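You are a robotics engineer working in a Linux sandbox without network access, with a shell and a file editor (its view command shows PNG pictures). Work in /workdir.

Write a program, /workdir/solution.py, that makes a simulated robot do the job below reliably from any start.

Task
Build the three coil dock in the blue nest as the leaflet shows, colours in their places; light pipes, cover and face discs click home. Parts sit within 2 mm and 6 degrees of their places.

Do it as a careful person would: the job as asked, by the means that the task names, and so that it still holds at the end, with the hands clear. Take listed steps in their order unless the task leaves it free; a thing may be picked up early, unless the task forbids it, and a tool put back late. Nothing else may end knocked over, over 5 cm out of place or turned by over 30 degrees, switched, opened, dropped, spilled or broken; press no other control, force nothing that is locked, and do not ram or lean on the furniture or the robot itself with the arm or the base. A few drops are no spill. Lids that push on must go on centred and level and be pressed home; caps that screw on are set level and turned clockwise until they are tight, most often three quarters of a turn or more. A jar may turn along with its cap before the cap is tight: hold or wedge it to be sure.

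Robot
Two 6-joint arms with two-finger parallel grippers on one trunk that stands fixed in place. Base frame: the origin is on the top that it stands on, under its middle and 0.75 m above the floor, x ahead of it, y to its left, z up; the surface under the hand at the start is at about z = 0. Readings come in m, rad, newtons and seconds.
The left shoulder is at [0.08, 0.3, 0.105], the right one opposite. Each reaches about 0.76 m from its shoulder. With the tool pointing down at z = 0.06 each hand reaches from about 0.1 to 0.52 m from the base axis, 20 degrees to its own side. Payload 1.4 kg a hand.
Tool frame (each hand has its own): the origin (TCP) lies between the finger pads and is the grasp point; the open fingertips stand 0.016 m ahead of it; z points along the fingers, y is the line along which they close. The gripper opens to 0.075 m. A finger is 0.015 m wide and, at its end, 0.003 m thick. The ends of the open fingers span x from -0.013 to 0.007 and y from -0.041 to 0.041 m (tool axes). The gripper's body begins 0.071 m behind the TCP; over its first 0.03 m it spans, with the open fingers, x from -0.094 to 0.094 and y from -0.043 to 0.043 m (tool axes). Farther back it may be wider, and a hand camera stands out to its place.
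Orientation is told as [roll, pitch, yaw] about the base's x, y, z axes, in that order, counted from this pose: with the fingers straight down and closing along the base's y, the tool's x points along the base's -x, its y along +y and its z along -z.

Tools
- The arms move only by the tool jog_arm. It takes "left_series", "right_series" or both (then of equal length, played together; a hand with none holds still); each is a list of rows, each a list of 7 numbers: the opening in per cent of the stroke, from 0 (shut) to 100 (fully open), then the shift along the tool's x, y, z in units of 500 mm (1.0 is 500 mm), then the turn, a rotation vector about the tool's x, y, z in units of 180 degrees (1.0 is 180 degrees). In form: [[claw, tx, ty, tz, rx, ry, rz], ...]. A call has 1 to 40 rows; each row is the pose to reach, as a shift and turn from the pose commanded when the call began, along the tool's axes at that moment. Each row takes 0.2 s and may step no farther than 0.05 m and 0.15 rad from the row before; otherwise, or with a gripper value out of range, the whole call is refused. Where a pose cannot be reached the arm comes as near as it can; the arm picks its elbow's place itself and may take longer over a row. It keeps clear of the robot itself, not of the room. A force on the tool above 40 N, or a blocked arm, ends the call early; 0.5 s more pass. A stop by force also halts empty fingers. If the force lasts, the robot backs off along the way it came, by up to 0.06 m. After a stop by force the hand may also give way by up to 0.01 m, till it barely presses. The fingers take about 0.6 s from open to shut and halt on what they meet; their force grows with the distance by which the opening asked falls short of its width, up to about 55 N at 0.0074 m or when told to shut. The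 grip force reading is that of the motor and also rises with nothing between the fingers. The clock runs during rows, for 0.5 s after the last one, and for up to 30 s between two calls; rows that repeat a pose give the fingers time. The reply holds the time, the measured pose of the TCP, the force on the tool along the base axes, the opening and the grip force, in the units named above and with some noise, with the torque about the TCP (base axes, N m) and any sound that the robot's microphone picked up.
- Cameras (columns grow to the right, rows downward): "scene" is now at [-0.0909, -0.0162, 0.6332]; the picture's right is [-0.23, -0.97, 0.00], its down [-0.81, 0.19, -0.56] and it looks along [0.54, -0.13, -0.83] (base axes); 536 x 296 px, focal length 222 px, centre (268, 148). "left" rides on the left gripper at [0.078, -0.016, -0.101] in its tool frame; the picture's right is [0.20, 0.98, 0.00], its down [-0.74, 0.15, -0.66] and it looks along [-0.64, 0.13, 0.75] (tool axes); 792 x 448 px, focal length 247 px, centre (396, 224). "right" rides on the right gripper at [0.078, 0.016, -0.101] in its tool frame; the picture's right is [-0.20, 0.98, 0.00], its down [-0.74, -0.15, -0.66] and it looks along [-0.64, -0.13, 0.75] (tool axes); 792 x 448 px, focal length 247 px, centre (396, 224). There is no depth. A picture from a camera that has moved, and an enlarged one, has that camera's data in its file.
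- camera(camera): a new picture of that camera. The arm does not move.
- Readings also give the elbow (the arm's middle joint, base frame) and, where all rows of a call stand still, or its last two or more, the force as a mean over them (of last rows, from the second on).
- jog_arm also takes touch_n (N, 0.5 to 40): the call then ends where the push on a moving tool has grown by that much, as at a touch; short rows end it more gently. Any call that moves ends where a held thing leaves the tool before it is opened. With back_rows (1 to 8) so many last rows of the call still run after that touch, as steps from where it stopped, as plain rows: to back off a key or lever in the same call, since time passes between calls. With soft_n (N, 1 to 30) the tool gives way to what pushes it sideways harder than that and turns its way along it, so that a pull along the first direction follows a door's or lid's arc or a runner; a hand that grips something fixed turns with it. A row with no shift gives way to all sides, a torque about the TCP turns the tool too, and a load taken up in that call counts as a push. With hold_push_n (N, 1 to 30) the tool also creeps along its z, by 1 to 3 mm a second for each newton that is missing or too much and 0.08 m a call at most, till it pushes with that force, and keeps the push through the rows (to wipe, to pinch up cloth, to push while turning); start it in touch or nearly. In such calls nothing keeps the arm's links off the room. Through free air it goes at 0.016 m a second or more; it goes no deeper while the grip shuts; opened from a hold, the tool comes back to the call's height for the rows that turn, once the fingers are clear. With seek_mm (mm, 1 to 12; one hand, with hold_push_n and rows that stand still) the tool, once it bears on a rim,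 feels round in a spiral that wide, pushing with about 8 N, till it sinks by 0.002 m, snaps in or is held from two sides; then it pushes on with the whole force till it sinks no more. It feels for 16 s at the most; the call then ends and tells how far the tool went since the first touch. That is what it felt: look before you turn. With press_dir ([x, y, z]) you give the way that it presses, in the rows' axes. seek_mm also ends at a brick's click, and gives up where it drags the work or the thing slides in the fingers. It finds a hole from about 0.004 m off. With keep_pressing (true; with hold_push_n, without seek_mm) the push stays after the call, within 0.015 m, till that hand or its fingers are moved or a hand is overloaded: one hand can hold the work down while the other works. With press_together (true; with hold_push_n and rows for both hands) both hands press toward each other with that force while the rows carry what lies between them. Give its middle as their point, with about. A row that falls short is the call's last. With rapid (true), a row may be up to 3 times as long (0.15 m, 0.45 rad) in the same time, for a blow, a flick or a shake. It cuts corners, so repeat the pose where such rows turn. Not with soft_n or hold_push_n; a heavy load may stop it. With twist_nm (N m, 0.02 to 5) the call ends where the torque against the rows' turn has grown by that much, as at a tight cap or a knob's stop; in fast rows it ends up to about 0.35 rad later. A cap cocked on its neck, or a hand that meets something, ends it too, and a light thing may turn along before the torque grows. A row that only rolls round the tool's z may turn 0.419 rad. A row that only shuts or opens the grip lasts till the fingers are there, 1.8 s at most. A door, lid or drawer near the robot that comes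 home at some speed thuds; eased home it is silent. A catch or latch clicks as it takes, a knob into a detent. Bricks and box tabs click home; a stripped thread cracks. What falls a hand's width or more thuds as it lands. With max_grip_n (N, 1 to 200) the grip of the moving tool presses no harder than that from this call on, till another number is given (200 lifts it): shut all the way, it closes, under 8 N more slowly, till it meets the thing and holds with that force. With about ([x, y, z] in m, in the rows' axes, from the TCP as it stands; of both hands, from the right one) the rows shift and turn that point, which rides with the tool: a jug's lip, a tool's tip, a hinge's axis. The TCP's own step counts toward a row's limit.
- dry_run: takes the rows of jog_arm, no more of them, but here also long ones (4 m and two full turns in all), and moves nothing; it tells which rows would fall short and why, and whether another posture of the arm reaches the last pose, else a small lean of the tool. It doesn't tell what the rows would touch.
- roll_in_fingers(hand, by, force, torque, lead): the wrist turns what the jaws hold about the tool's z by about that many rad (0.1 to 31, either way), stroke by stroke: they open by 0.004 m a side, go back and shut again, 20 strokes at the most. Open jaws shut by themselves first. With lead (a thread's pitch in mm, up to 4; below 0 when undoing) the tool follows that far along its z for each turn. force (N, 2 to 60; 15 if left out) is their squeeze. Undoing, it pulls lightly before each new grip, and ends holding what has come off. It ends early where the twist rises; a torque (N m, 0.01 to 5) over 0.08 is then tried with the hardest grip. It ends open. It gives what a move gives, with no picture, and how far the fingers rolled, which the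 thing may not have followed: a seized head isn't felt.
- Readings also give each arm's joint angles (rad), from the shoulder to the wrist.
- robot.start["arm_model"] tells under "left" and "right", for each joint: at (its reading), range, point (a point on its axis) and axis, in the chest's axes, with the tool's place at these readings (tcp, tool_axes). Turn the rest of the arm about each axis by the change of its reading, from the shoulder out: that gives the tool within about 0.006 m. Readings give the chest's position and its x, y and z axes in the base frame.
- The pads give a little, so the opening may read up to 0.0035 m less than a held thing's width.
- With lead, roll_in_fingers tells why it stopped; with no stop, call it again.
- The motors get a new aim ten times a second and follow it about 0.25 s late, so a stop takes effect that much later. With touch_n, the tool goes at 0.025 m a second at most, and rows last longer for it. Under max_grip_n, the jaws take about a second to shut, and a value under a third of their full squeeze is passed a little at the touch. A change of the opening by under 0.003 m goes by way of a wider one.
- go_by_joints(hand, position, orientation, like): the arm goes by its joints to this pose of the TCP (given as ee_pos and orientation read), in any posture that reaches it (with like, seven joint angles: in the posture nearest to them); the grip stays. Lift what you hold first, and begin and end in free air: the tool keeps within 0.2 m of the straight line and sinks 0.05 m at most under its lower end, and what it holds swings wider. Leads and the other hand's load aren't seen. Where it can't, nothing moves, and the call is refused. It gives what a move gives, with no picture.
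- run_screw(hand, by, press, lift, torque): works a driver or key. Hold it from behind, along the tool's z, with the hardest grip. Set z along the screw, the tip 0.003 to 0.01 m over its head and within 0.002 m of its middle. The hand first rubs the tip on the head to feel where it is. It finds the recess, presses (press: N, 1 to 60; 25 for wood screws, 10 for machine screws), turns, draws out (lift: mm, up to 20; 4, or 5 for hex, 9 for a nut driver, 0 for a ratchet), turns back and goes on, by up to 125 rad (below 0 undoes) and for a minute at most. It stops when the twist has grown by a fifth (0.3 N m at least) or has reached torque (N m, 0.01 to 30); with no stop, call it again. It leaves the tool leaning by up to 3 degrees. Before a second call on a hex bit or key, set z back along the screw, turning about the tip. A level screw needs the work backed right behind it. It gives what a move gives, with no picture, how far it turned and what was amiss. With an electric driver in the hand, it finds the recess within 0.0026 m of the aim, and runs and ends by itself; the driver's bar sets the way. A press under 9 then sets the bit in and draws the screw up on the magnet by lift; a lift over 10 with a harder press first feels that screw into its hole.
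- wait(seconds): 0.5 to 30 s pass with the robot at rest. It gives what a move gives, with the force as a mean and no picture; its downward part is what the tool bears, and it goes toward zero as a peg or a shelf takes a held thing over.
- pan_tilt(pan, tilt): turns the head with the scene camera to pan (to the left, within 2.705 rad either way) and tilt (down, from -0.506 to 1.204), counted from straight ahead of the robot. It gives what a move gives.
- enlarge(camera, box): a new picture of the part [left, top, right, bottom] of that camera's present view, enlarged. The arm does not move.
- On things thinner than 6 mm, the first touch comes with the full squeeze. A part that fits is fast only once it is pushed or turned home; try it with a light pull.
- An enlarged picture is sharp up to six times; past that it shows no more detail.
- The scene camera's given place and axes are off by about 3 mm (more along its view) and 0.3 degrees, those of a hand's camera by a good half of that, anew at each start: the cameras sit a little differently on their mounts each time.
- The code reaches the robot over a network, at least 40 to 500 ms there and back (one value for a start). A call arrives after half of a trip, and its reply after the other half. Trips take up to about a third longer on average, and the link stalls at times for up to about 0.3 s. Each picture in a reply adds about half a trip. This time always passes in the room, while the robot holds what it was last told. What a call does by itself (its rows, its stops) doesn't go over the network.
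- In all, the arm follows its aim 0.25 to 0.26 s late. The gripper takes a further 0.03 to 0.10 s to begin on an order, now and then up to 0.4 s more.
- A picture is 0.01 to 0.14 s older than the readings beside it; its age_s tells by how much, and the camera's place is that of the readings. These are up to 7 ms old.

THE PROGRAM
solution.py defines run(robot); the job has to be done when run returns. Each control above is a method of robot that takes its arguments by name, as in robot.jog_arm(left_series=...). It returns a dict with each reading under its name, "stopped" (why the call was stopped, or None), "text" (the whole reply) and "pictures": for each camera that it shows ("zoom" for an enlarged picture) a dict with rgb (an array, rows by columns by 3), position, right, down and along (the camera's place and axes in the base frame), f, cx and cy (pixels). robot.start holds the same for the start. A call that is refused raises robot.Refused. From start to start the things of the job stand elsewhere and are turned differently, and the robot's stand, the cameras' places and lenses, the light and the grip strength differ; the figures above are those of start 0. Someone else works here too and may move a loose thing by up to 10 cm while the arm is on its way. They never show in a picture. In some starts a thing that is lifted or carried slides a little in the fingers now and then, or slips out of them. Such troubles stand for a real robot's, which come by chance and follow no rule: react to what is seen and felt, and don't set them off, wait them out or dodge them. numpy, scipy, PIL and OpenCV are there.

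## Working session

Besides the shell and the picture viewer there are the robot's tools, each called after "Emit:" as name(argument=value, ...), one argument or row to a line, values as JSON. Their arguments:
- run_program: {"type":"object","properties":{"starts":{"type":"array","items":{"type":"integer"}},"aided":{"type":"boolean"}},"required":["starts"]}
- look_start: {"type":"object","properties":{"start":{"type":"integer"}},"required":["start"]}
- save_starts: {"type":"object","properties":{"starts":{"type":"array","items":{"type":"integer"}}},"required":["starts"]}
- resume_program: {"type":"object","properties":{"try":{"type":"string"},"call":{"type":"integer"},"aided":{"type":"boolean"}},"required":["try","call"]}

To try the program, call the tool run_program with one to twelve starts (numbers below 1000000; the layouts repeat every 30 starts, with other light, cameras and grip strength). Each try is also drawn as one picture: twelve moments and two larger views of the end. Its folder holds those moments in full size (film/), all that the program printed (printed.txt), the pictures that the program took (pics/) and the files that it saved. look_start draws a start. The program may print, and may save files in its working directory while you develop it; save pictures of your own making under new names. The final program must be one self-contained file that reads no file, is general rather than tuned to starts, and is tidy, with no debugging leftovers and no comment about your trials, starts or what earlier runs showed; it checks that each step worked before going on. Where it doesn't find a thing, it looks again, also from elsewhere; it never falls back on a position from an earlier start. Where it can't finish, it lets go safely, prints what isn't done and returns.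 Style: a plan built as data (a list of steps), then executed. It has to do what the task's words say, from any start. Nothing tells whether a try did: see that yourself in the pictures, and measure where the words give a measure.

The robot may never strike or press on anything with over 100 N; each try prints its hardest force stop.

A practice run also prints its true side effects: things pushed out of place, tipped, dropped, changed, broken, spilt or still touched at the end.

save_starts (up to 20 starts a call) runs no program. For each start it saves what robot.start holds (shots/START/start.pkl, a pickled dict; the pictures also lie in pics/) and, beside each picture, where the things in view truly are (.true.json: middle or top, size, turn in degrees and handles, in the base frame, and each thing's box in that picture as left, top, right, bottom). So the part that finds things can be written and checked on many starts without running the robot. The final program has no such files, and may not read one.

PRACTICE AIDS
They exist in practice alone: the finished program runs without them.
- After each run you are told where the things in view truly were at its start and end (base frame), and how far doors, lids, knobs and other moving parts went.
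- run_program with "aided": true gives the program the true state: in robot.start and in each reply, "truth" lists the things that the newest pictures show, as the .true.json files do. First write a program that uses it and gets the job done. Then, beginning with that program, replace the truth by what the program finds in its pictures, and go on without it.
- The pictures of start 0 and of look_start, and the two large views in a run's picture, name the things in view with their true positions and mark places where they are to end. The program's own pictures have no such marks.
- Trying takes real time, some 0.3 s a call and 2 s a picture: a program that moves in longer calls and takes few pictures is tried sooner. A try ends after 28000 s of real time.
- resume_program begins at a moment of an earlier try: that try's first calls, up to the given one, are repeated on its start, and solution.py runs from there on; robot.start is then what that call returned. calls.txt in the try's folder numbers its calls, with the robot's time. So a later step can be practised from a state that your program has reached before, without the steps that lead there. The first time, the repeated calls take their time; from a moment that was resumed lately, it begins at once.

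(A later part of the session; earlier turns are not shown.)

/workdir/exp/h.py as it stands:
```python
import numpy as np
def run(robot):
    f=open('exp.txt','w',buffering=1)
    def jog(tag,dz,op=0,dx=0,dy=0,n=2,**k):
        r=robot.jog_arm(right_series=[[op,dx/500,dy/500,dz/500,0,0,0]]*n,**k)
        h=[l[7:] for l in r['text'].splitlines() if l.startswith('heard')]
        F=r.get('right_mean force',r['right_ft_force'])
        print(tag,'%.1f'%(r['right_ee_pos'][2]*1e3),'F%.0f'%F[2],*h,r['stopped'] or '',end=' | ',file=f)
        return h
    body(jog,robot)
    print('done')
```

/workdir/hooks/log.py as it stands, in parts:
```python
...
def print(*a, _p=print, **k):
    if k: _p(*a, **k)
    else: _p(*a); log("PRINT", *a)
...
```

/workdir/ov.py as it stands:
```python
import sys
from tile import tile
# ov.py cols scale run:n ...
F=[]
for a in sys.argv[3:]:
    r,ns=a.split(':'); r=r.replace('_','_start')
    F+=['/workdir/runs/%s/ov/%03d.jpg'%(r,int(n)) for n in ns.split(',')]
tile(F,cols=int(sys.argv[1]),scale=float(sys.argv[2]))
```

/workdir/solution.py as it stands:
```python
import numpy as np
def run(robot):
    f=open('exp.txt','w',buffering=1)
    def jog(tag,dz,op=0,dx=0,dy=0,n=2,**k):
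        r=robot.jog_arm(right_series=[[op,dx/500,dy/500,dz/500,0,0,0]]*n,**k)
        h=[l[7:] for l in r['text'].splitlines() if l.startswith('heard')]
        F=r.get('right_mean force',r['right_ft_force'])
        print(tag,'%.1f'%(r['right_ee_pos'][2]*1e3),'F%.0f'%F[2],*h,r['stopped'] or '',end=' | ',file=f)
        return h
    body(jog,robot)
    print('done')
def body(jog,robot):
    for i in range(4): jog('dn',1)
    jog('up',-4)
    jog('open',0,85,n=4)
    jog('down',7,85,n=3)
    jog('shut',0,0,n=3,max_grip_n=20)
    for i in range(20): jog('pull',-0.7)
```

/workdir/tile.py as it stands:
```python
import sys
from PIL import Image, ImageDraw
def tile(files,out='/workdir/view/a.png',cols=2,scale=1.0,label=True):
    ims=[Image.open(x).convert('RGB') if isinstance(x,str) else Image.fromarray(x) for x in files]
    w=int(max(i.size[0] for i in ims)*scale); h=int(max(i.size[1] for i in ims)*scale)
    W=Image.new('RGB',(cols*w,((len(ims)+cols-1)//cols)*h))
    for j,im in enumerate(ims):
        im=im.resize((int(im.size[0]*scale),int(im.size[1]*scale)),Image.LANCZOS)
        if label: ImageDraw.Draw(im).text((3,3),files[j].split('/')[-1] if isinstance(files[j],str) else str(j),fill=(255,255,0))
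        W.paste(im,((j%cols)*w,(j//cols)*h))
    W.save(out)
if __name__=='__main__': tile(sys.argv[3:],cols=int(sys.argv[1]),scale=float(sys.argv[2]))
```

Emit:
resume_program(
  try="014_start103",
  call=577,
)

```text
start 103: the program ran to its end; ended at 1187 s after 15 calls; force stops 0; side effects: dk face2 is still touched; picture: runs/016_start103/film.png
truly, at the start (base frame, m): dock floor middle [0.261, 0.102, 0.029], turned 90.0 degrees; green circuit board middle [0.335, 0.305, 0.018], turned -90.0 degrees; small fan middle [0.507, -0.301, 0.007], turned -86.0 degrees; finned heat sink middle [0.354, -0.55, 0.005], turned 74.0 degrees; ferrite disc middle [0.237, -0.255, 0.016], turned -90.0 degrees; blue rimmed coil middle [0.313, -0.33, 0.017], turned -90.0 degrees; finned heat sink middle [0.426, -0.449, 0.005], turned 12.0 degrees; ferrite disc middle [0.237, -0.33, 0.016], turned -90.0 degrees; yellow rimmed coil middle [0.313, -0.405, 0.017], turned -90.0 degrees; finned heat sink middle [0.447, -0.251, 0.005], turned 77.0 degrees; red rimmed coil middle [0.313, -0.255, 0.017], turned -90.0 degrees; light pipe middle [0.406, 0.039, 0.012], turned -106.0 degrees; white dock cover middle [0.443, 0.297, 0.017], turned 87.0 degrees; black face disc middle [0.518, -0.445, 0.005], turned 22.0 degrees; grey face disc middle [0.411, -0.045, 0.005], turned -138.0 degrees; pink face disc middle [0.051, -0.099, 0.005], turned 174.0 degrees
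truly, at the end (base frame, m): dock floor middle [0.3, -0.02, 0.026], turned -90.0 degrees; green circuit board middle [0.3, -0.02, 0.026], turned -90.0 degrees; ferrite disc middle [0.3, -0.096, 0.035], turned -1.0 degrees; light pipe middle [0.3, -0.133, 0.036], turned 158.0 degrees; light pipe middle [0.301, 0.015, 0.036], turned 54.0 degrees; white dock cover middle [0.3, -0.02, 0.031], turned -90.0 degrees; black face disc middle [0.301, 0.052, 0.048], turned 66.0 degrees; grey face disc middle [0.3, -0.022, 0.048], turned 11.0 degrees; pink face disc middle [0.301, -0.095, 0.055], turned -96.0 degrees; dock leaflet middle [0.594, 0.071, 0.133], turned -91.0 degrees
done
```

```bash
cd /workdir && cat runs/016_start103/exp.txt; cp exp/h.py solution.py; cat >> solution.py <<'E'
def body(jog,robot):
    for i in range(4): jog('dn',1)
    jog('up',-4)
    jog('open',0,85,n=4)
    jog('down',7,85,n=3)
    jog('shut',0,0,n=3,max_grip_n=20)
    for i in range(20): jog('pull',-0.7)
E
```

```text
open 72.0 F-0  | down 66.3 F0  | shut 65.5 F0  | pull 65.7 F2  | pull 66.0 F-1  | pull 66.3 F-1  | pull 67.5 F-1  | pull 67.5 F-1  | pull 69.2 F-0  | pull 69.7 F0  | pull 70.5 F-1  | pull 71.6 F-1  | pull 71.6 F1  | pull 72.1 F-0  | pull 72.5 F-1  | 
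```

Emit:
resume_program(
  try="014_start103",
  call=577,
)

```text
start 103: the program ran to its end; ended at 1199 s after 28 calls; force stops 0; side effects: dk face2 is still touched; picture: runs/017_start103/film.png
truly, at the start (base frame, m): dock floor middle [0.261, 0.102, 0.029], turned 90.0 degrees; green circuit board middle [0.335, 0.305, 0.018], turned -90.0 degrees; small fan middle [0.507, -0.301, 0.007], turned -86.0 degrees; finned heat sink middle [0.354, -0.55, 0.005], turned 74.0 degrees; ferrite disc middle [0.237, -0.255, 0.016], turned -90.0 degrees; blue rimmed coil middle [0.313, -0.33, 0.017], turned -90.0 degrees; finned heat sink middle [0.426, -0.449, 0.005], turned 12.0 degrees; ferrite disc middle [0.237, -0.33, 0.016], turned -90.0 degrees; yellow rimmed coil middle [0.313, -0.405, 0.017], turned -90.0 degrees; finned heat sink middle [0.447, -0.251, 0.005], turned 77.0 degrees; red rimmed coil middle [0.313, -0.255, 0.017], turned -90.0 degrees; light pipe middle [0.406, 0.039, 0.012], turned -106.0 degrees; white dock cover middle [0.443, 0.297, 0.017], turned 87.0 degrees; black face disc middle [0.518, -0.445, 0.005], turned 22.0 degrees; grey face disc middle [0.411, -0.045, 0.005], turned -138.0 degrees; pink face disc middle [0.051, -0.099, 0.005], turned 174.0 degrees
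truly, at the end (base frame, m): dock floor middle [0.3, -0.02, 0.026], turned -90.0 degrees; green circuit board middle [0.3, -0.02, 0.026], turned -90.0 degrees; ferrite disc middle [0.3, -0.096, 0.035], turned -1.0 degrees; light pipe middle [0.3, -0.133, 0.036], turned 158.0 degrees; light pipe middle [0.301, 0.015, 0.036], turned 54.0 degrees; white dock cover middle [0.3, -0.02, 0.031], turned -90.0 degrees; black face disc middle [0.3, 0.052, 0.048], turned 66.0 degrees; grey face disc middle [0.3, -0.022, 0.048], turned 11.0 degrees; pink face disc middle [0.301, -0.095, 0.059], turned -96.0 degrees; dock leaflet middle [0.594, 0.071, 0.133], turned -91.0 degrees
done
```

```bash
cd /workdir && cat runs/017_start103/exp.txt
```

```text
dn 71.9 F1  | dn 71.0 F1 snap  | dn 70.2 F4  | dn 70.0 F5  | up 71.5 F1  | open 71.4 F-0  | down 66.6 F1  | shut 65.6 F1  | pull 65.8 F-0  | pull 66.7 F1 pop  | pull 67.6 F1  | pull 67.6 F1  | pull 68.7 F-1  | pull 69.0 F-1  | pull 69.0 F-0  | pull 70.5 F-1  | pull 70.7 F0  | pull 70.7 F-0  | pull 71.7 F-0  | pull 71.7 F-1  | pull 72.4 F-1  | pull 73.5 F-1  | pull 73.6 F-0  | pull 74.9 F-1  | pull 75.0 F-1  | pull 76.6 F-1  | pull 77.0 F-1  | pull 77.0 F-1  | 
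```

```bash
cd /workdir && cp exp/h.py solution.py; cat >> solution.py <<'E'
def body(jog,robot):
    for i in range(10): jog('dn',1)
    jog('up',-14)
    jog('over',0,dx=25); jog('over',0,dx=26); jog('dn',9)
    for i in range(14): jog('far',1)
    jog('up',-24)
    for i in range(4): jog('over',0,dx=-41)
    jog('dn',9)
    for i in range(22): jog('mid',1)
    for i in range(8): jog('back',-2)
    for i in range(8): jog('mid',1)
    jog('up',-24)
E
```

```text
(no output)
```

Emit:
resume_program(
  try="014_start103",
  call=577,
)

```text
start 103: the program ran to its end; ended at 1241 s after 73 calls; force stops 0; side effects: none; picture: runs/018_start103/film.png
truly, at the start (base frame, m): dock floor middle [0.261, 0.102, 0.029], turned 90.0 degrees; green circuit board middle [0.335, 0.305, 0.018], turned -90.0 degrees; small fan middle [0.507, -0.301, 0.007], turned -86.0 degrees; finned heat sink middle [0.354, -0.55, 0.005], turned 74.0 degrees; ferrite disc middle [0.237, -0.255, 0.016], turned -90.0 degrees; blue rimmed coil middle [0.313, -0.33, 0.017], turned -90.0 degrees; finned heat sink middle [0.426, -0.449, 0.005], turned 12.0 degrees; ferrite disc middle [0.237, -0.33, 0.016], turned -90.0 degrees; yellow rimmed coil middle [0.313, -0.405, 0.017], turned -90.0 degrees; finned heat sink middle [0.447, -0.251, 0.005], turned 77.0 degrees; red rimmed coil middle [0.313, -0.255, 0.017], turned -90.0 degrees; light pipe middle [0.406, 0.039, 0.012], turned -106.0 degrees; white dock cover middle [0.443, 0.297, 0.017], turned 87.0 degrees; black face disc middle [0.518, -0.445, 0.005], turned 22.0 degrees; grey face disc middle [0.411, -0.045, 0.005], turned -138.0 degrees; pink face disc middle [0.051, -0.099, 0.005], turned 174.0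 degrees
truly, at the end (base frame, m): dock floor middle [0.3, -0.02, 0.026], turned -90.0 degrees; green circuit board middle [0.3, -0.02, 0.026], turned -90.0 degrees; light pipe middle [0.3, 0.015, 0.036], turned 54.0 degrees; white dock cover middle [0.3, -0.02, 0.031], turned -90.0 degrees; black face disc middle [0.3, 0.052, 0.048], turned 65.0 degrees; grey face disc middle [0.3, -0.022, 0.048], turned 11.0 degrees; pink face disc middle [0.3, -0.096, 0.048], turned -96.0 degrees; dock leaflet middle [0.594, 0.071, 0.133], turned -91.0 degrees
done
```

```bash
cd /workdir && cat runs/018_start103/exp.txt
```

```text
dn 71.9 F1  | dn 71.0 F1 snap  | dn 70.2 F4  | dn 70.0 F5  | dn 69.8 F8  | dn 69.5 F12  | dn 69.5 F11  | dn 69.3 F14  | dn 69.1 F16 pop  | dn 68.8 F16  | up 76.5 F-1  | over 76.1 F-0  | over 74.5 F1  | dn 67.3 F-0  | far 66.2 F1  | far 64.7 F1  | far 63.4 F1  | far 62.1 F1  | far 61.0 F0  | far 60.0 F1  | far 58.9 F0  | far 57.7 F0  | far 57.0 F1  | far 57.0 F0  | far 55.7 F1  | far 54.9 F-1  | far 53.6 F1  | far 52.1 F1  | up 75.3 F-1  | over 78.4 F-1  | over 80.4 F-0  | over 82.1 F0  | over 83.3 F-1  | dn 71.5 F-0  | mid 71.1 F0  | mid 70.1 F0  | mid 68.4 F0  | mid 66.2 F0  | mid 66.4 F-1  | mid 66.0 F1  | mid 65.0 F0  | mid 63.6 F-1  | mid 61.8 F0  | mid 61.2 F0  | mid 60.5 F1  | mid 59.3 F0  | mid 58.5 F1  | mid 58.1 F-1  | mid 58.0 F1  | mid 54.9 F2  | mid 53.3 F0  | mid 52.5 F1  | mid 50.8 F1  | mid 50.7 F-0  | mid 49.7 F0  | mid 48.6 F1  | back 49.8 F-1  | back 51.0 F-1  | back 54.3 F-1  | back 56.5 F-1  | back 58.5 F0  | back 59.7 F0  | back 62.8 F-0  | back 65.6 F-1  | mid 65.3 F1  | mid 63.7 F0  | mid 63.5 F-0  | mid 60.9 F1  | mid 61.3 F-0  | mid 60.3 F0  | mid 59.8 F2  | mid 58.8 F1  | up 81.8 F-1  | 
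```

```bash
cd /workdir && cat > exp/h.py <<'E'
import numpy as np
from scipy.spatial.transform import Rotation
def run(robot):
    f=open('exp.txt','w',buffering=1); R=Rotation.from_euler('xyz',robot.start['right_orientation']).as_matrix()@np.diag([-1,1,-1]); print(robot.start['right_orientation'],file=f)
    def jog(tag,dz,op=0,dx=0,dy=0,n=2,**k):
        d=R.T@np.array([dx,dy,-dz])/500
        r=robot.jog_arm(right_series=[[op,*d,0,0,0]]*n,**k)
        h=[l[7:] for l in r['text'].splitlines() if l.startswith('heard')]
        F=r.get('right_mean force',r['right_ft_force'])
        print(tag,'%.1f'%(r['right_ee_pos'][2]*1e3),'F%.0f'%F[2],*h,r['stopped'] or '',end='|',file=f)
        return h,F[2]
    def press(tag,top,n=30):
        for i in range(n):
            if jog(tag,1)[1]>=top: break
        return i+1
    body(jog,press,robot)
    print('done')
E
cp exp/h.py solution.py; cat >> solution.py <<'E'
def body(jog,press,robot):
    for i in range(10): jog('dn',1)
    jog('up',-14)
    jog('over',0,dy=-25); jog('over',0,dy=-26); jog('dn',6)
    n=press('far',12)
    jog('up',-n-6)
    for i in range(6): jog('over',0,dy=40,dx=-1)
    jog('dn',6)
    n=press('grille',24)
    jog('up',-n)
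    n=press('grille',10)
    jog('up',-n-10)
E
```

```text
(no output)
```

Emit:
resume_program(
  try="014_start103",
  call=577,
)

```text
start 103: the program ran to its end; ended at 1233 s after 65 calls; force stops 0; side effects: none; picture: runs/019_start103/film.png
truly, at the start (base frame, m): dock floor middle [0.261, 0.102, 0.029], turned 90.0 degrees; green circuit board middle [0.335, 0.305, 0.018], turned -90.0 degrees; small fan middle [0.507, -0.301, 0.007], turned -86.0 degrees; finned heat sink middle [0.354, -0.55, 0.005], turned 74.0 degrees; ferrite disc middle [0.237, -0.255, 0.016], turned -90.0 degrees; blue rimmed coil middle [0.313, -0.33, 0.017], turned -90.0 degrees; finned heat sink middle [0.426, -0.449, 0.005], turned 12.0 degrees; ferrite disc middle [0.237, -0.33, 0.016], turned -90.0 degrees; yellow rimmed coil middle [0.313, -0.405, 0.017], turned -90.0 degrees; finned heat sink middle [0.447, -0.251, 0.005], turned 77.0 degrees; red rimmed coil middle [0.313, -0.255, 0.017], turned -90.0 degrees; light pipe middle [0.406, 0.039, 0.012], turned -106.0 degrees; white dock cover middle [0.443, 0.297, 0.017], turned 87.0 degrees; black face disc middle [0.518, -0.445, 0.005], turned 22.0 degrees; grey face disc middle [0.411, -0.045, 0.005], turned -138.0 degrees; pink face disc middle [0.051, -0.099, 0.005], turned 174.0 degrees
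truly, at the end (base frame, m): dock floor middle [0.3, -0.02, 0.026], turned -90.0 degrees; green circuit board middle [0.3, -0.021, 0.026], turned -90.0 degrees; light pipe middle [0.3, -0.06, 0.036], turned -136.0 degrees; light pipe middle [0.3, 0.014, 0.036], turned 54.0 degrees; white dock cover middle [0.3, -0.02, 0.031], turned -90.0 degrees; black face disc middle [0.3, 0.052, 0.048], turned 66.0 degrees; grey face disc middle [0.3, -0.022, 0.048], turned 11.0 degrees; pink face disc middle [0.299, -0.096, 0.048], turned -96.0 degrees; dock leaflet middle [0.594, 0.071, 0.133], turned -91.0 degrees
done
```

```bash
cd /workdir && cat runs/019_start103/exp.txt
```

```text
[0.026, -0.033, 0.508]
dn 71.9 F1 |dn 71.0 F1 snap |dn 70.2 F4 |dn 70.0 F5 |dn 69.8 F8 |dn 69.5 F12 |dn 69.5 F11 |dn 69.3 F14 |dn 69.1 F16 pop |dn 68.8 F16 |up 76.7 F-1 |over 76.4 F1 |over 76.6 F0 |dn 71.1 F-1 |far 70.7 F1 |far 69.6 F1 |far 68.4 F0 |far 67.4 F0 |far 65.9 F1 |far 64.8 F-0 |far 63.6 F1 |far 63.2 F5 snap |far 63.1 F6 |far 63.0 F8 |far 62.7 F12 |up 74.4 F-0 |over 76.3 F0 |over 76.3 F-0 |over 77.1 F-1 |over 78.2 F-0 |over 78.7 F-0 |over 78.5 F-1 |dn 69.4 F1 |grille 68.4 F2 |grille 68.3 F2 |grille 67.9 F5 |grille 67.5 F5 |grille 67.1 F8 |grille 67.1 F7 |grille 67.2 F10 |grille 67.0 F6 |grille 66.9 F10 |grille 66.3 F12 |grille 66.2 F15 |grille 66.0 F15 |grille 65.8 F16 |grille 65.6 F13 |grille 65.4 F18 |grille 65.2 F20 |grille 65.0 F21 |grille 64.7 F22 |grille 64.2 F23 |grille 64.1 F24 |grille 63.8 F23 |grille 62.9 F24 |up 69.8 F-1 |grille 69.5 F-1 |grille 68.2 F1 |grille 68.0 F-1 |grille 67.7 F6 |grille 67.4 F8 |grille 67.1 F10 |grille 67.0 F4 |grille 66.9 F11 |up 75.6 F-1 |
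```

```bash
cd /workdir
awk '/not where it was seen/{f=1} f' runs/014_start99/log.txt | grep -v "  try\|see#.*nest" | cut -c1-170 | awk 'NR<14 || NR>60' | head -70; grep -n "TAKE" runs/014_start99/log.txt | cut -c1-150
```

```text
[190 1134s] PRINT Trouble: the light pipe is not where it was seen.
[191 1137s]   move left n=10  at [381.4  17.6  92.7] err [-0.5  0.5  0.4] dq [ 0 -3  4  0  0  0] F [ 0.  2. -0.] w 39.7
[192 1142s]   move left n=23  at [346.7  47.6 142.5] err [-0.3  1.7 -0.1] dq [-2 -4  6  0  1 -3] F [ 2. -2.  1.] w 39.7
[198 1152s] SCAN 8 left 6
[200 1168s]   move left n=44  at [293.6 255.9 535.4] err [-0.3 -0.7  0.2] dq [10 -2  2 -2  9  2] F [0. 1. 0.] w 39.7
[212 1185s] SCAN 9 scene 10
[224 1204s] SCAN 10 scene 10
[225 1217s]   move left n=29  at [238.5 273.4 178.9] err [ 0.5 -0.9  0.2] dq [ 0  4 -4  2 -5 -1] F [ 1. -0.  0.] w 39.7
[230 1225s] SCAN 11 left 5
[231 1236s]   move left n=13  at [250.9 343.8 179.9] err [1.4 0.6 1.3] dq [-3  4 -8  1 -2  0] F [-1. -1. -0.] w 39.7
[236 1244s] SCAN 12 left 5
[237 1256s]   move left n=35  at [314.7 101.4 148.6] err [-1.3 -1.4 -0.2] dq [7 1 0 0 3 4] F [-1.  1. -1.] w 39.7
[243 1265s] SCAN 13 left 6
[329 1494s]   !! jog_arm None ['heard: snap']
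[329 1494s]   move left n=2 push 3 at [289.8 199.2  49.8] err [ 0.2 -0.1 -0.9] dq [ 0  3  1 -3  0  1] F [-0. -1.  2.] w 8.7
[330 1496s]   move left n=2  at [289.8 199.2  51.4] err [ 0.3 -0.2  0.7] dq [ 0  2 -5  5  0  2] F [ 0. -0. -1.] w 8.7
[330 1496s] INSERT light pipe True snap r(-0.1 0.1 0.0) t(0.1 0.3 0.7)
[331 1498s]   grip left 18.0 -> 17.6 N 0.1
[332 1499s]   move left n=10  at [290.9 198.3  82.6] err [ 0.6 -0.5  0.9] dq [ 0  2 -5  3 -1 -1] F [-0.  0. -1.] w 17.6
[334 1502s]   see#129 left light pipe  OK 0.91 n=78 r(0.3 -0.3 -0.0) t(0.0 -1.0 1.9) cpu 0.2
[334 1502s] CHECK light pipe r(0.2 -0.1 0.0) t(0.2 -0.2 0.2)
[335 1504s]   move left n=2  at [292.  198.3  82.6] err [ 0.7 -0.3  0.2] dq [ 0  2 -3  0  0  0] F [-1.  1. -0.] w 17.6
[335 1504s] TAKE light pipe [0.123, 0.339, 0.003] tilt 2 to [0.295, 0.124, 0.023] left cost 2.4 pitch -15 yaw 75 -> -119
[335 1504s] PRINT Trouble: the left arm has no free way.
[336 1506s]   move left n=10  at [293.1 197.5 113.5] err [ 1.1 -0.8  0.9] dq [ 1  2 -7  2 -1  0] F [-0. -0. -0.] w 39.5
[336 1507s] TAKE light pipe [0.123, 0.339, 0.003] tilt 2 to [0.295, 0.124, 0.023] left cost 2.4 pitch -15 yaw 75 -> -119
[336 1507s] PRINT Trouble: the left arm has no free way.
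[337 1509s]   move left n=10  at [293.9 196.8 142. ] err [ 0.8 -0.7 -1.5] dq [ 0  5  1 -4 -2 -2] F [-0.  1.  0.] w 39.5
[337 1509s] TAKE light pipe [0.123, 0.339, 0.003] tilt 2 to [0.295, 0.124, 0.023] left cost 2.4 pitch -15 yaw 75 -> -119
[337 1509s] PRINT Trouble: the left arm has no free way.
[337 1510s] TAKE light pipe [0.123, 0.339, 0.003] tilt 2 to [0.295, 0.124, 0.023] left cost 2.4 pitch -15 yaw 75 -> -119
[337 1510s] PRINT Trouble: the left arm has no free way.
[337 1510s] TAKE light pipe [0.123, 0.339, 0.003] tilt 2 to [0.295, 0.124, 0.023] left cost 2.4 pitch -15 yaw 75 -> -119
[337 1510s] PRINT Trouble: the left arm has no free way.
[337 1510s] TAKE light pipe [0.123, 0.339, 0.003] tilt 2 to [0.295, 0.124, 0.023] left cost 2.4 pitch -15 yaw 75 -> -119
[337 1510s] PRINT Trouble: the left arm has no free way.
[337 1510s] PRINT Stopped: gave up after 6 attempts.
[338 1517s]   move left n=36  at [293.9 257.1 535.2] err [0.  0.5 0. ] dq [-8  3 -6  6 -9 -2] F [ 1.  0. -2.] w 39.5
[338 1517s] PRINT Not fitted: light pipe, heat sink, heat sink, heat sink, ferrite, ferrite, ferrite, blue coil, yellow coil, red coil, cover, black face disc, grey face 
[338 1517s] END cpu 136
104:[75 773s] TAKE floor [0.158, 0.561, 0.006] tilt 2 to [0.293, 0.235, 0.01] left cost 0.1 pitch -0 yaw 116 -> -29
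146:[109 873s] TAKE board [0.301, 0.562, 0.014] tilt 0 to [0.292, 0.235, 0.022] left cost 0.4 pitch -0 yaw 92 -> 91
179:[135 951s] TAKE fan [0.168, -0.062, 0.0] tilt 0 to [0.29, 0.349, 0.024] left cost 0.6 pitch -0 yaw -86 -> 1
213:[163 1030s] TAKE light pipe [0.183, 0.153, 0.0] tilt 0 to [0.292, 0.27, 0.023] left cost 0.3 pitch -0 yaw -29 -> -14
244:[187 1121s] TAKE light pipe [0.381, 0.016, -0.0] tilt 0 to [0.293, 0.196, 0.023] left cost 0.6 pitch -0 yaw -135 -> -29
362:[303 1424s] TAKE light pipe [0.392, 0.03, -0.0] tilt 0 to [0.293, 0.196, 0.023] left cost 0.5 pitch -0 yaw 61 -> -29
403:[335 1504s] TAKE light pipe [0.123, 0.339, 0.003] tilt 2 to [0.295, 0.124, 0.023] left cost 2.4 pitch -15 yaw 75 -> -119
406:[336 1507s] TAKE light pipe [0.123, 0.339, 0.003] tilt 2 to [0.295, 0.124, 0.023] left cost 2.4 pitch -15 yaw 75 -> -119
409:[337 1509s] TAKE light pipe [0.123, 0.339, 0.003] tilt 2 to [0.295, 0.124, 0.023] left cost 2.4 pitch -15 yaw 75 -> -119
411:[337 1510s] TAKE light pipe [0.123, 0.339, 0.003] tilt 2 to [0.295, 0.124, 0.023] left cost 2.4 pitch -15 yaw 75 -> -119
413:[337 1510s] TAKE light pipe [0.123, 0.339, 0.003] tilt 2 to [0.295, 0.124, 0.023] left cost 2.4 pitch -15 yaw 75 -> -119
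415:[337 1510s] TAKE light pipe [0.123, 0.339, 0.003] tilt 2 to [0.295, 0.124, 0.023] left cost 2.4 pitch -15 yaw 75 -> -119
```

View /workdir/runs/014_start99/film.png

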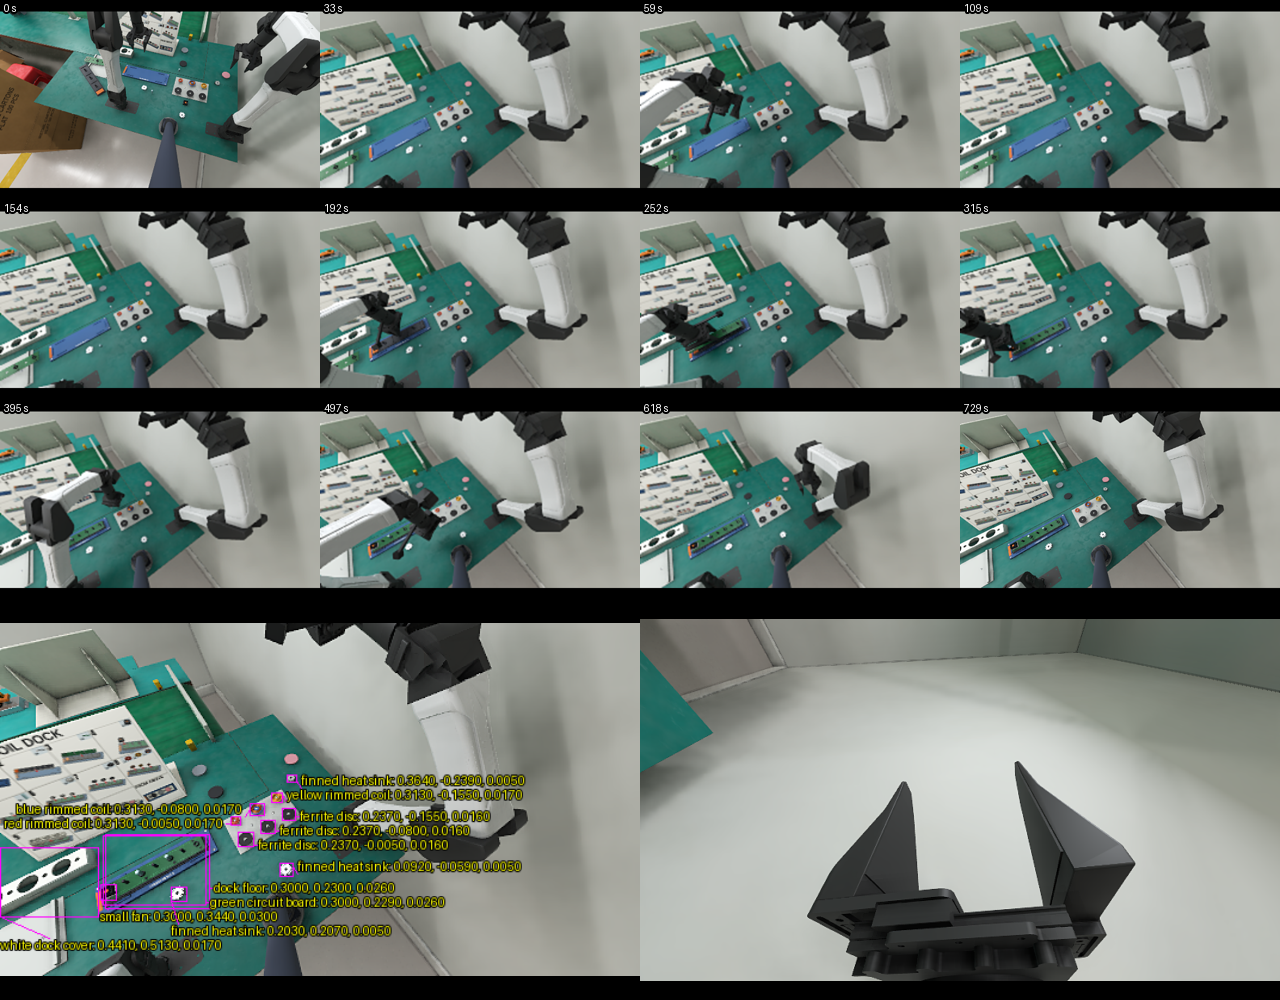

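```bash
cd /workdir && python - <<'E'
import json,glob
seen=set()
for f in glob.glob('shots/9/pics/*.true.json')+glob.glob('shots/9/*.true.json'):
    T=json.load(open(f)); T=T['things'] if isinstance(T,dict) else T
    for t in T:
        if 'pipe' in t['name']: seen.add(tuple(t['centre']))
print(seen)
E
sed -n '1,104p' runs/014_start99/log.txt | grep "pipe\|SCAN\|things\|SURV" | cut -c1-420; sed -n '244,362p' runs/014_start99/log.txt | grep "pipe\|SCAN\|SURV" | cut -c1-150
```

```text
{(0.395, 0.021, 0.012)}
[23 35s] SCAN 1 scene 11
[23 67s]   try scene light pipe [0.4  0.02] yaw 0 0.89
[23 67s]   try scene light pipe [0.19 0.15] yaw 0 0.90
[23 69s]   try scene light pipe [0.39 0.79] yaw 0 0.57
[23 70s]   try scene light pipe [0.35 0.72] yaw 0 0.56
[23 71s]   try scene light pipe [0.33 0.37] yaw 0 0.77
[23 72s]   try scene light pipe [0.33 0.08] yaw 0 0.83
[23 620s]   see#19 scene light pipe  OK 0.90 n=105 r(0.1 -0.0 0.0) t(1.9 0.8 0.7) cpu 0.2
[23 621s]   see#20 scene light pipe  OK 0.89 n=105 r(-0.1 -0.3 0.0) t(3.7 0.9 -0.3) cpu 0.2
[35 642s] SCAN 2 scene 10
[35 645s]   try scene light pipe [0.33 0.37] yaw 0 0.73
[35 645s]   try scene light pipe [0.05 0.02] yaw 0 0.74
[35 646s]   try scene light pipe [0.33 0.08] yaw 0 0.83
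[35 646s]   try scene light pipe [0.05 0.  ] yaw 0 0.78
[35 646s]   try scene light pipe [0.19 0.45] yaw 0 0.56
[35 646s]   try scene light pipe [0.25 0.37] yaw 0 0.75
[35 646s]   try scene light pipe [ 0.2  -0.18] yaw 0 0.72
[44 675s] SCAN 3 left 6
[44 676s]   try left light pipe [0.38 0.04] yaw 0 0.89
[44 677s]   see#24 left light pipe  FAIL 0.51 n=105 r(-0.1 0.1 0.0) t(5.2 -7.7 1.6) cpu 0.1
[49 691s] SCAN 4 left 4
[49 692s]   try left light pipe [ 0.09 -0.03] yaw 0 0.55
[49 692s]   try left light pipe [ 0.32 -0.05] yaw 0 0.58
[57 714s] SCAN 5 left 6
[57 715s]   try left light pipe [0.41 0.69] yaw 0 0.59
[64 731s] SCAN 6 left 6
[64 732s]   try left light pipe [0.32 0.38] yaw 0 0.63
[64 732s]   try left light pipe [0.35 0.47] yaw 0 0.55
[75 772s] SCAN 7 right 6
[75 772s]   try right light pipe [0.38 0.01] yaw 0 0.89
[75 772s]   try right light pipe [0.18 0.14] yaw 0 0.86
[75 773s]   see#30 right light pipe  OK 0.89 n=105 r(0.6 -0.5 -0.0) t(4.5 3.6 -0.1) cpu 0.1
[75 773s] SURVEYED missing []
[75 773s]   things [('leaflet', 0.51, 0.31), ('nest', 0.29, 0.23), ('cover', 0.43, 0.52), ('floor', 0.16, 0.56), ('board', 0.3, 0.56), ('ferrite', 0.24, -0.0), ('ferrite', 0.24, -0.15), ('ferrite', 0.24, -0.08), ('fan', 0.17, -0.06), ('pink fa', 0.44, -0.28), ('heat si', 0.09, -0.06), ('heat si', 0.37, -0.23), ('grey fa', 0.59, 0.03), ('yellow ', 0.32, -0.15), ('blue co', 0.31, -0.08), ('red coi', 0.31, -0.0), ('blac
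[187 1121s] TAKE light pipe [0.381, 0.016, -0.0] tilt 0 to [0.293, 0.196, 0.023] left cost 0.6 pitch -0 yaw -135 -> -29
[189 1132s]   see#95 left light pipe  FAIL 0.95 n=8 r(0.2 0.2 0.4) t(8.6 10.4 -1.6) cpu 0.1
[190 1134s]   see#96 left light pipe  FAIL 0.95 n=8 r(0.2 0.2 0.4) t(8.6 10.4 -1.6) cpu 0.1
[190 1134s] PRINT Trouble: the light pipe is not where it was seen.
[198 1152s] SCAN 8 left 6
[198 1153s]   try left light pipe [0.33 0.09] yaw 0 0.59
[198 1154s]   try left light pipe [ 0.37 -0.21] yaw 0 0.73
[198 1154s]   try left light pipe [ 0.33 -0.  ] yaw 0 0.59
[198 1155s]   try left light pipe [0.32 0.09] yaw 0 0.63
[198 1155s]   try left light pipe [0.32 0.09] yaw 0 0.59
[198 1155s]   try left light pipe [0.32 0.09] yaw 0 0.62
[212 1185s] SCAN 9 scene 10
[212 1186s]   try scene light pipe [0.33 0.78] yaw 0 0.55
[212 1186s]   try scene light pipe [0.34 0.72] yaw 0 0.58
[212 1186s]   try scene light pipe [0.32 0.38] yaw 0 0.79
[212 1186s]   try scene light pipe [0.32 0.09] yaw 0 0.83
[212 1186s]   try scene light pipe [0.19 0.46] yaw 0 0.82
[212 1186s]   try scene light pipe [0.35 0.47] yaw 0 0.81
[212 1186s]   try scene light pipe [0.18 0.63] yaw 0 0.70
[212 1187s]   try scene light pipe [0.29 0.36] yaw 0 0.94
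[212 1187s]   try scene light pipe [0.28 0.27] yaw 0 0.94
[212 1187s]   try scene light pipe [0.3  0.36] yaw 0 0.92
[212 1187s]   try scene light pipe [0.3  0.09] yaw 0 0.73
[212 1188s]   try scene light pipe [0.31 0.37] yaw 0 0.80
[224 1204s] SCAN 10 scene 10
[224 1205s]   try scene light pipe [0.32 0.38] yaw 0 0.71
[224 1205s]   try scene light pipe [0.05 0.  ] yaw 0 0.82
[224 1206s]   try scene light pipe [0.32 0.09] yaw 0 0.82
[224 1206s]   try scene light pipe [0.18 0.45] yaw 0 0.56
[224 1206s]   try scene light pipe [ 0.2  -0.17] yaw 0 0.78
[224 1206s]   try scene light pipe [ 0.33 -0.17] yaw 0 0.70
[224 1206s]   try scene light pipe [ 0.2  -0.15] yaw 0 0.71
[224 1207s]   try scene light pipe [0.29 0.35] yaw 0 0.83
[224 1207s]   try scene light pipe [0.28 0.27] yaw 0 0.93
[224 1207s]   try scene light pipe [0.3  0.36] yaw 0 0.74
[224 1208s]   try scene light pipe [0.31 0.37] yaw 0 0.71
[230 1225s] SCAN 11 left 5
[230 1226s]   try left light pipe [0.32 0.38] yaw 0 0.57
[230 1227s]   try left light pipe [0.32 0.1 ] yaw 0 0.57
[230 1229s]   try left light pipe [0.32 0.11] yaw 0 0.60
[236 1244s] SCAN 12 left 5
[236 1244s]   try left light pipe [0.32 0.38] yaw 0 0.60
[236 1245s]   try left light pipe [0.19 0.63] yaw 0 0.56
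[236 1246s]   try left light pipe [0.29 0.37] yaw 0 0.65
[236 1246s]   try left light pipe [0.3  0.37] yaw 0 0.66
[236 1247s]   try left light pipe [0.31 0.38] yaw 0 0.66
[243 1265s] SCAN 13 left 6
[243 1266s]   try left light pipe [0.33 0.09] yaw 0 0.63
[243 1266s]   try left light pipe [0.26 0.09] yaw 0 0.61
[243 1267s]   try left light pipe [0.26 0.1 ] yaw 0 0.58
[243 1268s]   try left light pipe [0.26 0.1 ] yaw 0 0.57
[243 1268s]   try left light pipe [0.33 0.1 ] yaw 0 0.59
[243 1268s]   try left light pipe [0.26 0.1 ] yaw 0 0.58
[248 1280s] SCAN 14 left 4
[248 1280s]   try left light pipe [0.32 0.09] yaw 0 0.63
[248 1281s]   try left light pipe [0.2  0.01] yaw 0 0.57
[248 1282s]   try left light pipe [0.3 0.1] yaw 0 0.58
[256 1305s] SCAN 15 left 6
[256 1306s]   try left light pipe [0.19 0.46] yaw 0 0.62
[256 1306s]   try left light pipe [0.32 0.39] yaw 0 0.60
[256 1307s]   try left light pipe [0.34 0.46] yaw 0 0.61
[256 1307s]   try left light pipe [0.25 0.39] yaw 0 0.58
[256 1307s]   try left light pipe [0.21 0.46] yaw 0 0.59
[256 1307s]   try left light pipe [0.29 0.38] yaw 0 0.63
[256 1308s]   try left light pipe [0.3  0.39] yaw 0 0.63
[256 1308s]   try left light pipe [0.3  0.38] yaw 0 0.62
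[263 1321s] SCAN 16 left 6
[263 1322s]   try left light pipe [0.35 0.46] yaw 0 0.59
[272 1343s] SCAN 17 right 6
[272 1345s]   try right light pipe [ 0.21 -0.09] yaw 0 0.56
[272 1345s]   try right light pipe [0.21 0.  ] yaw 0 0.60
[282 1367s] SCAN 18 left 6
[291 1394s] SCAN 19 right 6
[291 1396s]   try right light pipe [0.29 0.11] yaw 0 0.62
[291 1397s]   try right light pipe [0.3  0.13] yaw 0 0.58
[296 1406s] SCAN 20 right 4
[303 1421s] SCAN 21 left 5
[303 1422s]   try left light pipe [0.12 0.34] yaw 0 0.80
[303 1422s]   try left light pipe [0.34 0.47] yaw 0 0.56
[303 1423s]   try left light pipe [0.18 0.62] yaw 0 0.56
[303 1423s]   try left light pipe [0.28 0.36] yaw 0 0.57
[303 1423s]   try left light pipe [0.29 0.37] yaw 0 0.61
[303 1424s]   try left light pipe [0.3  0.37] yaw 0 0.64
[303 1424s]   see#111 left light pipe  OK 0.80 n=104 r(1.6 0.3 0.0) t(-0.1 0.2 4.0) cpu 0.1
[303 1424s] SURVEYED missing []
[303 1424s] TAKE light pipe [0.392, 0.03, -0.0] tilt 0 to [0.293, 0.196, 0.023] left cost 0.5 pitch -0 yaw 61 -> -29
```

```bash
cd /workdir && python - <<'E'
import json,glob
for s in range(30):
    seen=set()
    for f in glob.glob('shots/%d/pics/*.true.json'%s)+glob.glob('shots/%d/*.true.json'%s):
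        T=json.load(open(f)); T=T['things'] if isinstance(T,dict) else T
        for t in T:
            if 'pipe' in t['name']: seen.add(tuple(t['centre'][:2]))
    print(s,sorted(seen),end=' ; ')
E
grep "see#" runs/014_start99/log.txt | grep "pipe" | head -3; sed -n '362,372p' runs/014_start99/log.txt | cut -c1-160; python ov.py 3 0.5 014_99:24,30,95,96,111
```

```text
0 [(0.447, -0.066)] ; 1 [(0.47, 0.151)] ; 2 [] ; 3 [(0.404, 0.16), (0.412, -0.067), (0.416, 0.325)] ; 4 [(0.437, 0.243), (0.478, 0.182)] ; 5 [(0.397, 0.049), (0.424, 0.107)] ; 6 [(0.391, -0.07), (0.415, 0.03), (0.555, 0.008)] ; 7 [(0.441, 0.205), (0.443, 0.088)] ; 8 [(0.426, -0.233), (0.504, 0.256)] ; 9 [(0.395, 0.021)] ; 10 [(0.386, -0.154), (0.449, 0.166), (0.472, 0.202)] ; 11 [(0.377, -0.145), (0.399, -0.244), (0.458, -0.084)] ; 12 [(0.405, 0.287)] ; 13 [(0.406, 0.039)] ; 14 [(0.397, -0.209), (0.414, 0.084)] ; 15 [(0.38, 0.264)] ; 16 [] ; 17 [(0.426, -0.304), (0.467, -0.222)] ; 18 [(0.358, -0.13), (0.411, 0.266)] ; 19 [(0.468, 0.266), (0.594, -0.072)] ; 20 [(0.389, -0.147), (0.416, -0.028), (0.466, -0.373)] ; 21 [(0.399, 0.114), (0.484, 0.012)] ; 22 [(0.173, -0.236), (0.529, 0.1)] ; 23 [(0.333, 0.316)] ; 24 [(0.389, 0.259)] ; 25 [(0.487, -0.249)] ; 26 [(0.352, 0.24), (0.476, 0.11), (0.484, 0.376)] ; 27 [(0.389, -0.171), (0.451, -0.082)] ; 28 [(0.394, 0.116), (0.45, -0.127), (0.458, 0.209)] ; 29 [(0.397, 0.169), (0.408, 0.203), (0.482, -0.172)] ; [23 620s]   see#19 scene light pipe  OK 0.90 n=105 r(0.1 -0.0 0.0) t(1.9 0.8 0.7) cpu 0.2
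[23 621s]   see#20 scene light pipe  OK 0.89 n=105 r(-0.1 -0.3 0.0) t(3.7 0.9 -0.3) cpu 0.2
[44 677s]   see#24 left light pipe  FAIL 0.51 n=105 r(-0.1 0.1 0.0) t(5.2 -7.7 1.6) cpu 0.1
[303 1424s] TAKE light pipe [0.392, 0.03, -0.0] tilt 0 to [0.293, 0.196, 0.023] left cost 0.5 pitch -0 yaw 61 -> -29
[305 1434s]   move left n=61  at [390.3  26.7  62.9] err [-0.  -1.1  0.4] dq [  2  -6   9 -12  -2  -1] F [-3.  2. -1.] w 39.7
[306 1436s]   see#112 left light pipe  OK 0.88 n=105 r(0.2 0.6 -0.2) t(-0.9 -2.2 2.0) cpu 0.2
[307 1438s]   move left n=6  at [388.5  26.9  43.7] err [-1.9 -0.8 -1.9] dq [ 4 -2 10 -7  0  5] F [-2.  2. -1.] w 19.7
[308 1440s]   see#113 left light pipe  OK 0.84 n=105 r(0.1 0.6 -0.0) t(-0.1 -0.6 0.6) cpu 0.2
[309 1442s]   move left n=6  at [389.5  29.3  25.6] err [-0.8  1.6 -0.9] dq [-4 -3  9 -3 -4  0] F [-1.  0.  0.] w 19.7
[310 1443s]   see#114 left light pipe  OK 0.77 n=105 r(-0.1 0.6 0.0) t(0.3 0.3 -0.8) cpu 0.1
[311 1445s]   move left n=2  at [390.2  27.7  26.1] err [-0.3  0.  -0.4] dq [ 0 -1  4 -3  0  3] F [-2.  3.  0.] w 19.7
[312 1448s]   grip left 0.0 -> 8.7 N 34.9
[313 1453s]   move left n=12  at [389.8  26.2  63.7] err [-0.6 -0.9  1.4] dq [ 3 -8  7 -7  0  0] F [0. 0. 0.] w 8.7
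[314 1455s]   see#115 left light pipe HELD OK 0.88 n=41 r(-0.3 0.5 0.0) t(0.1 0.5 -1.2) cpu 0.1
```

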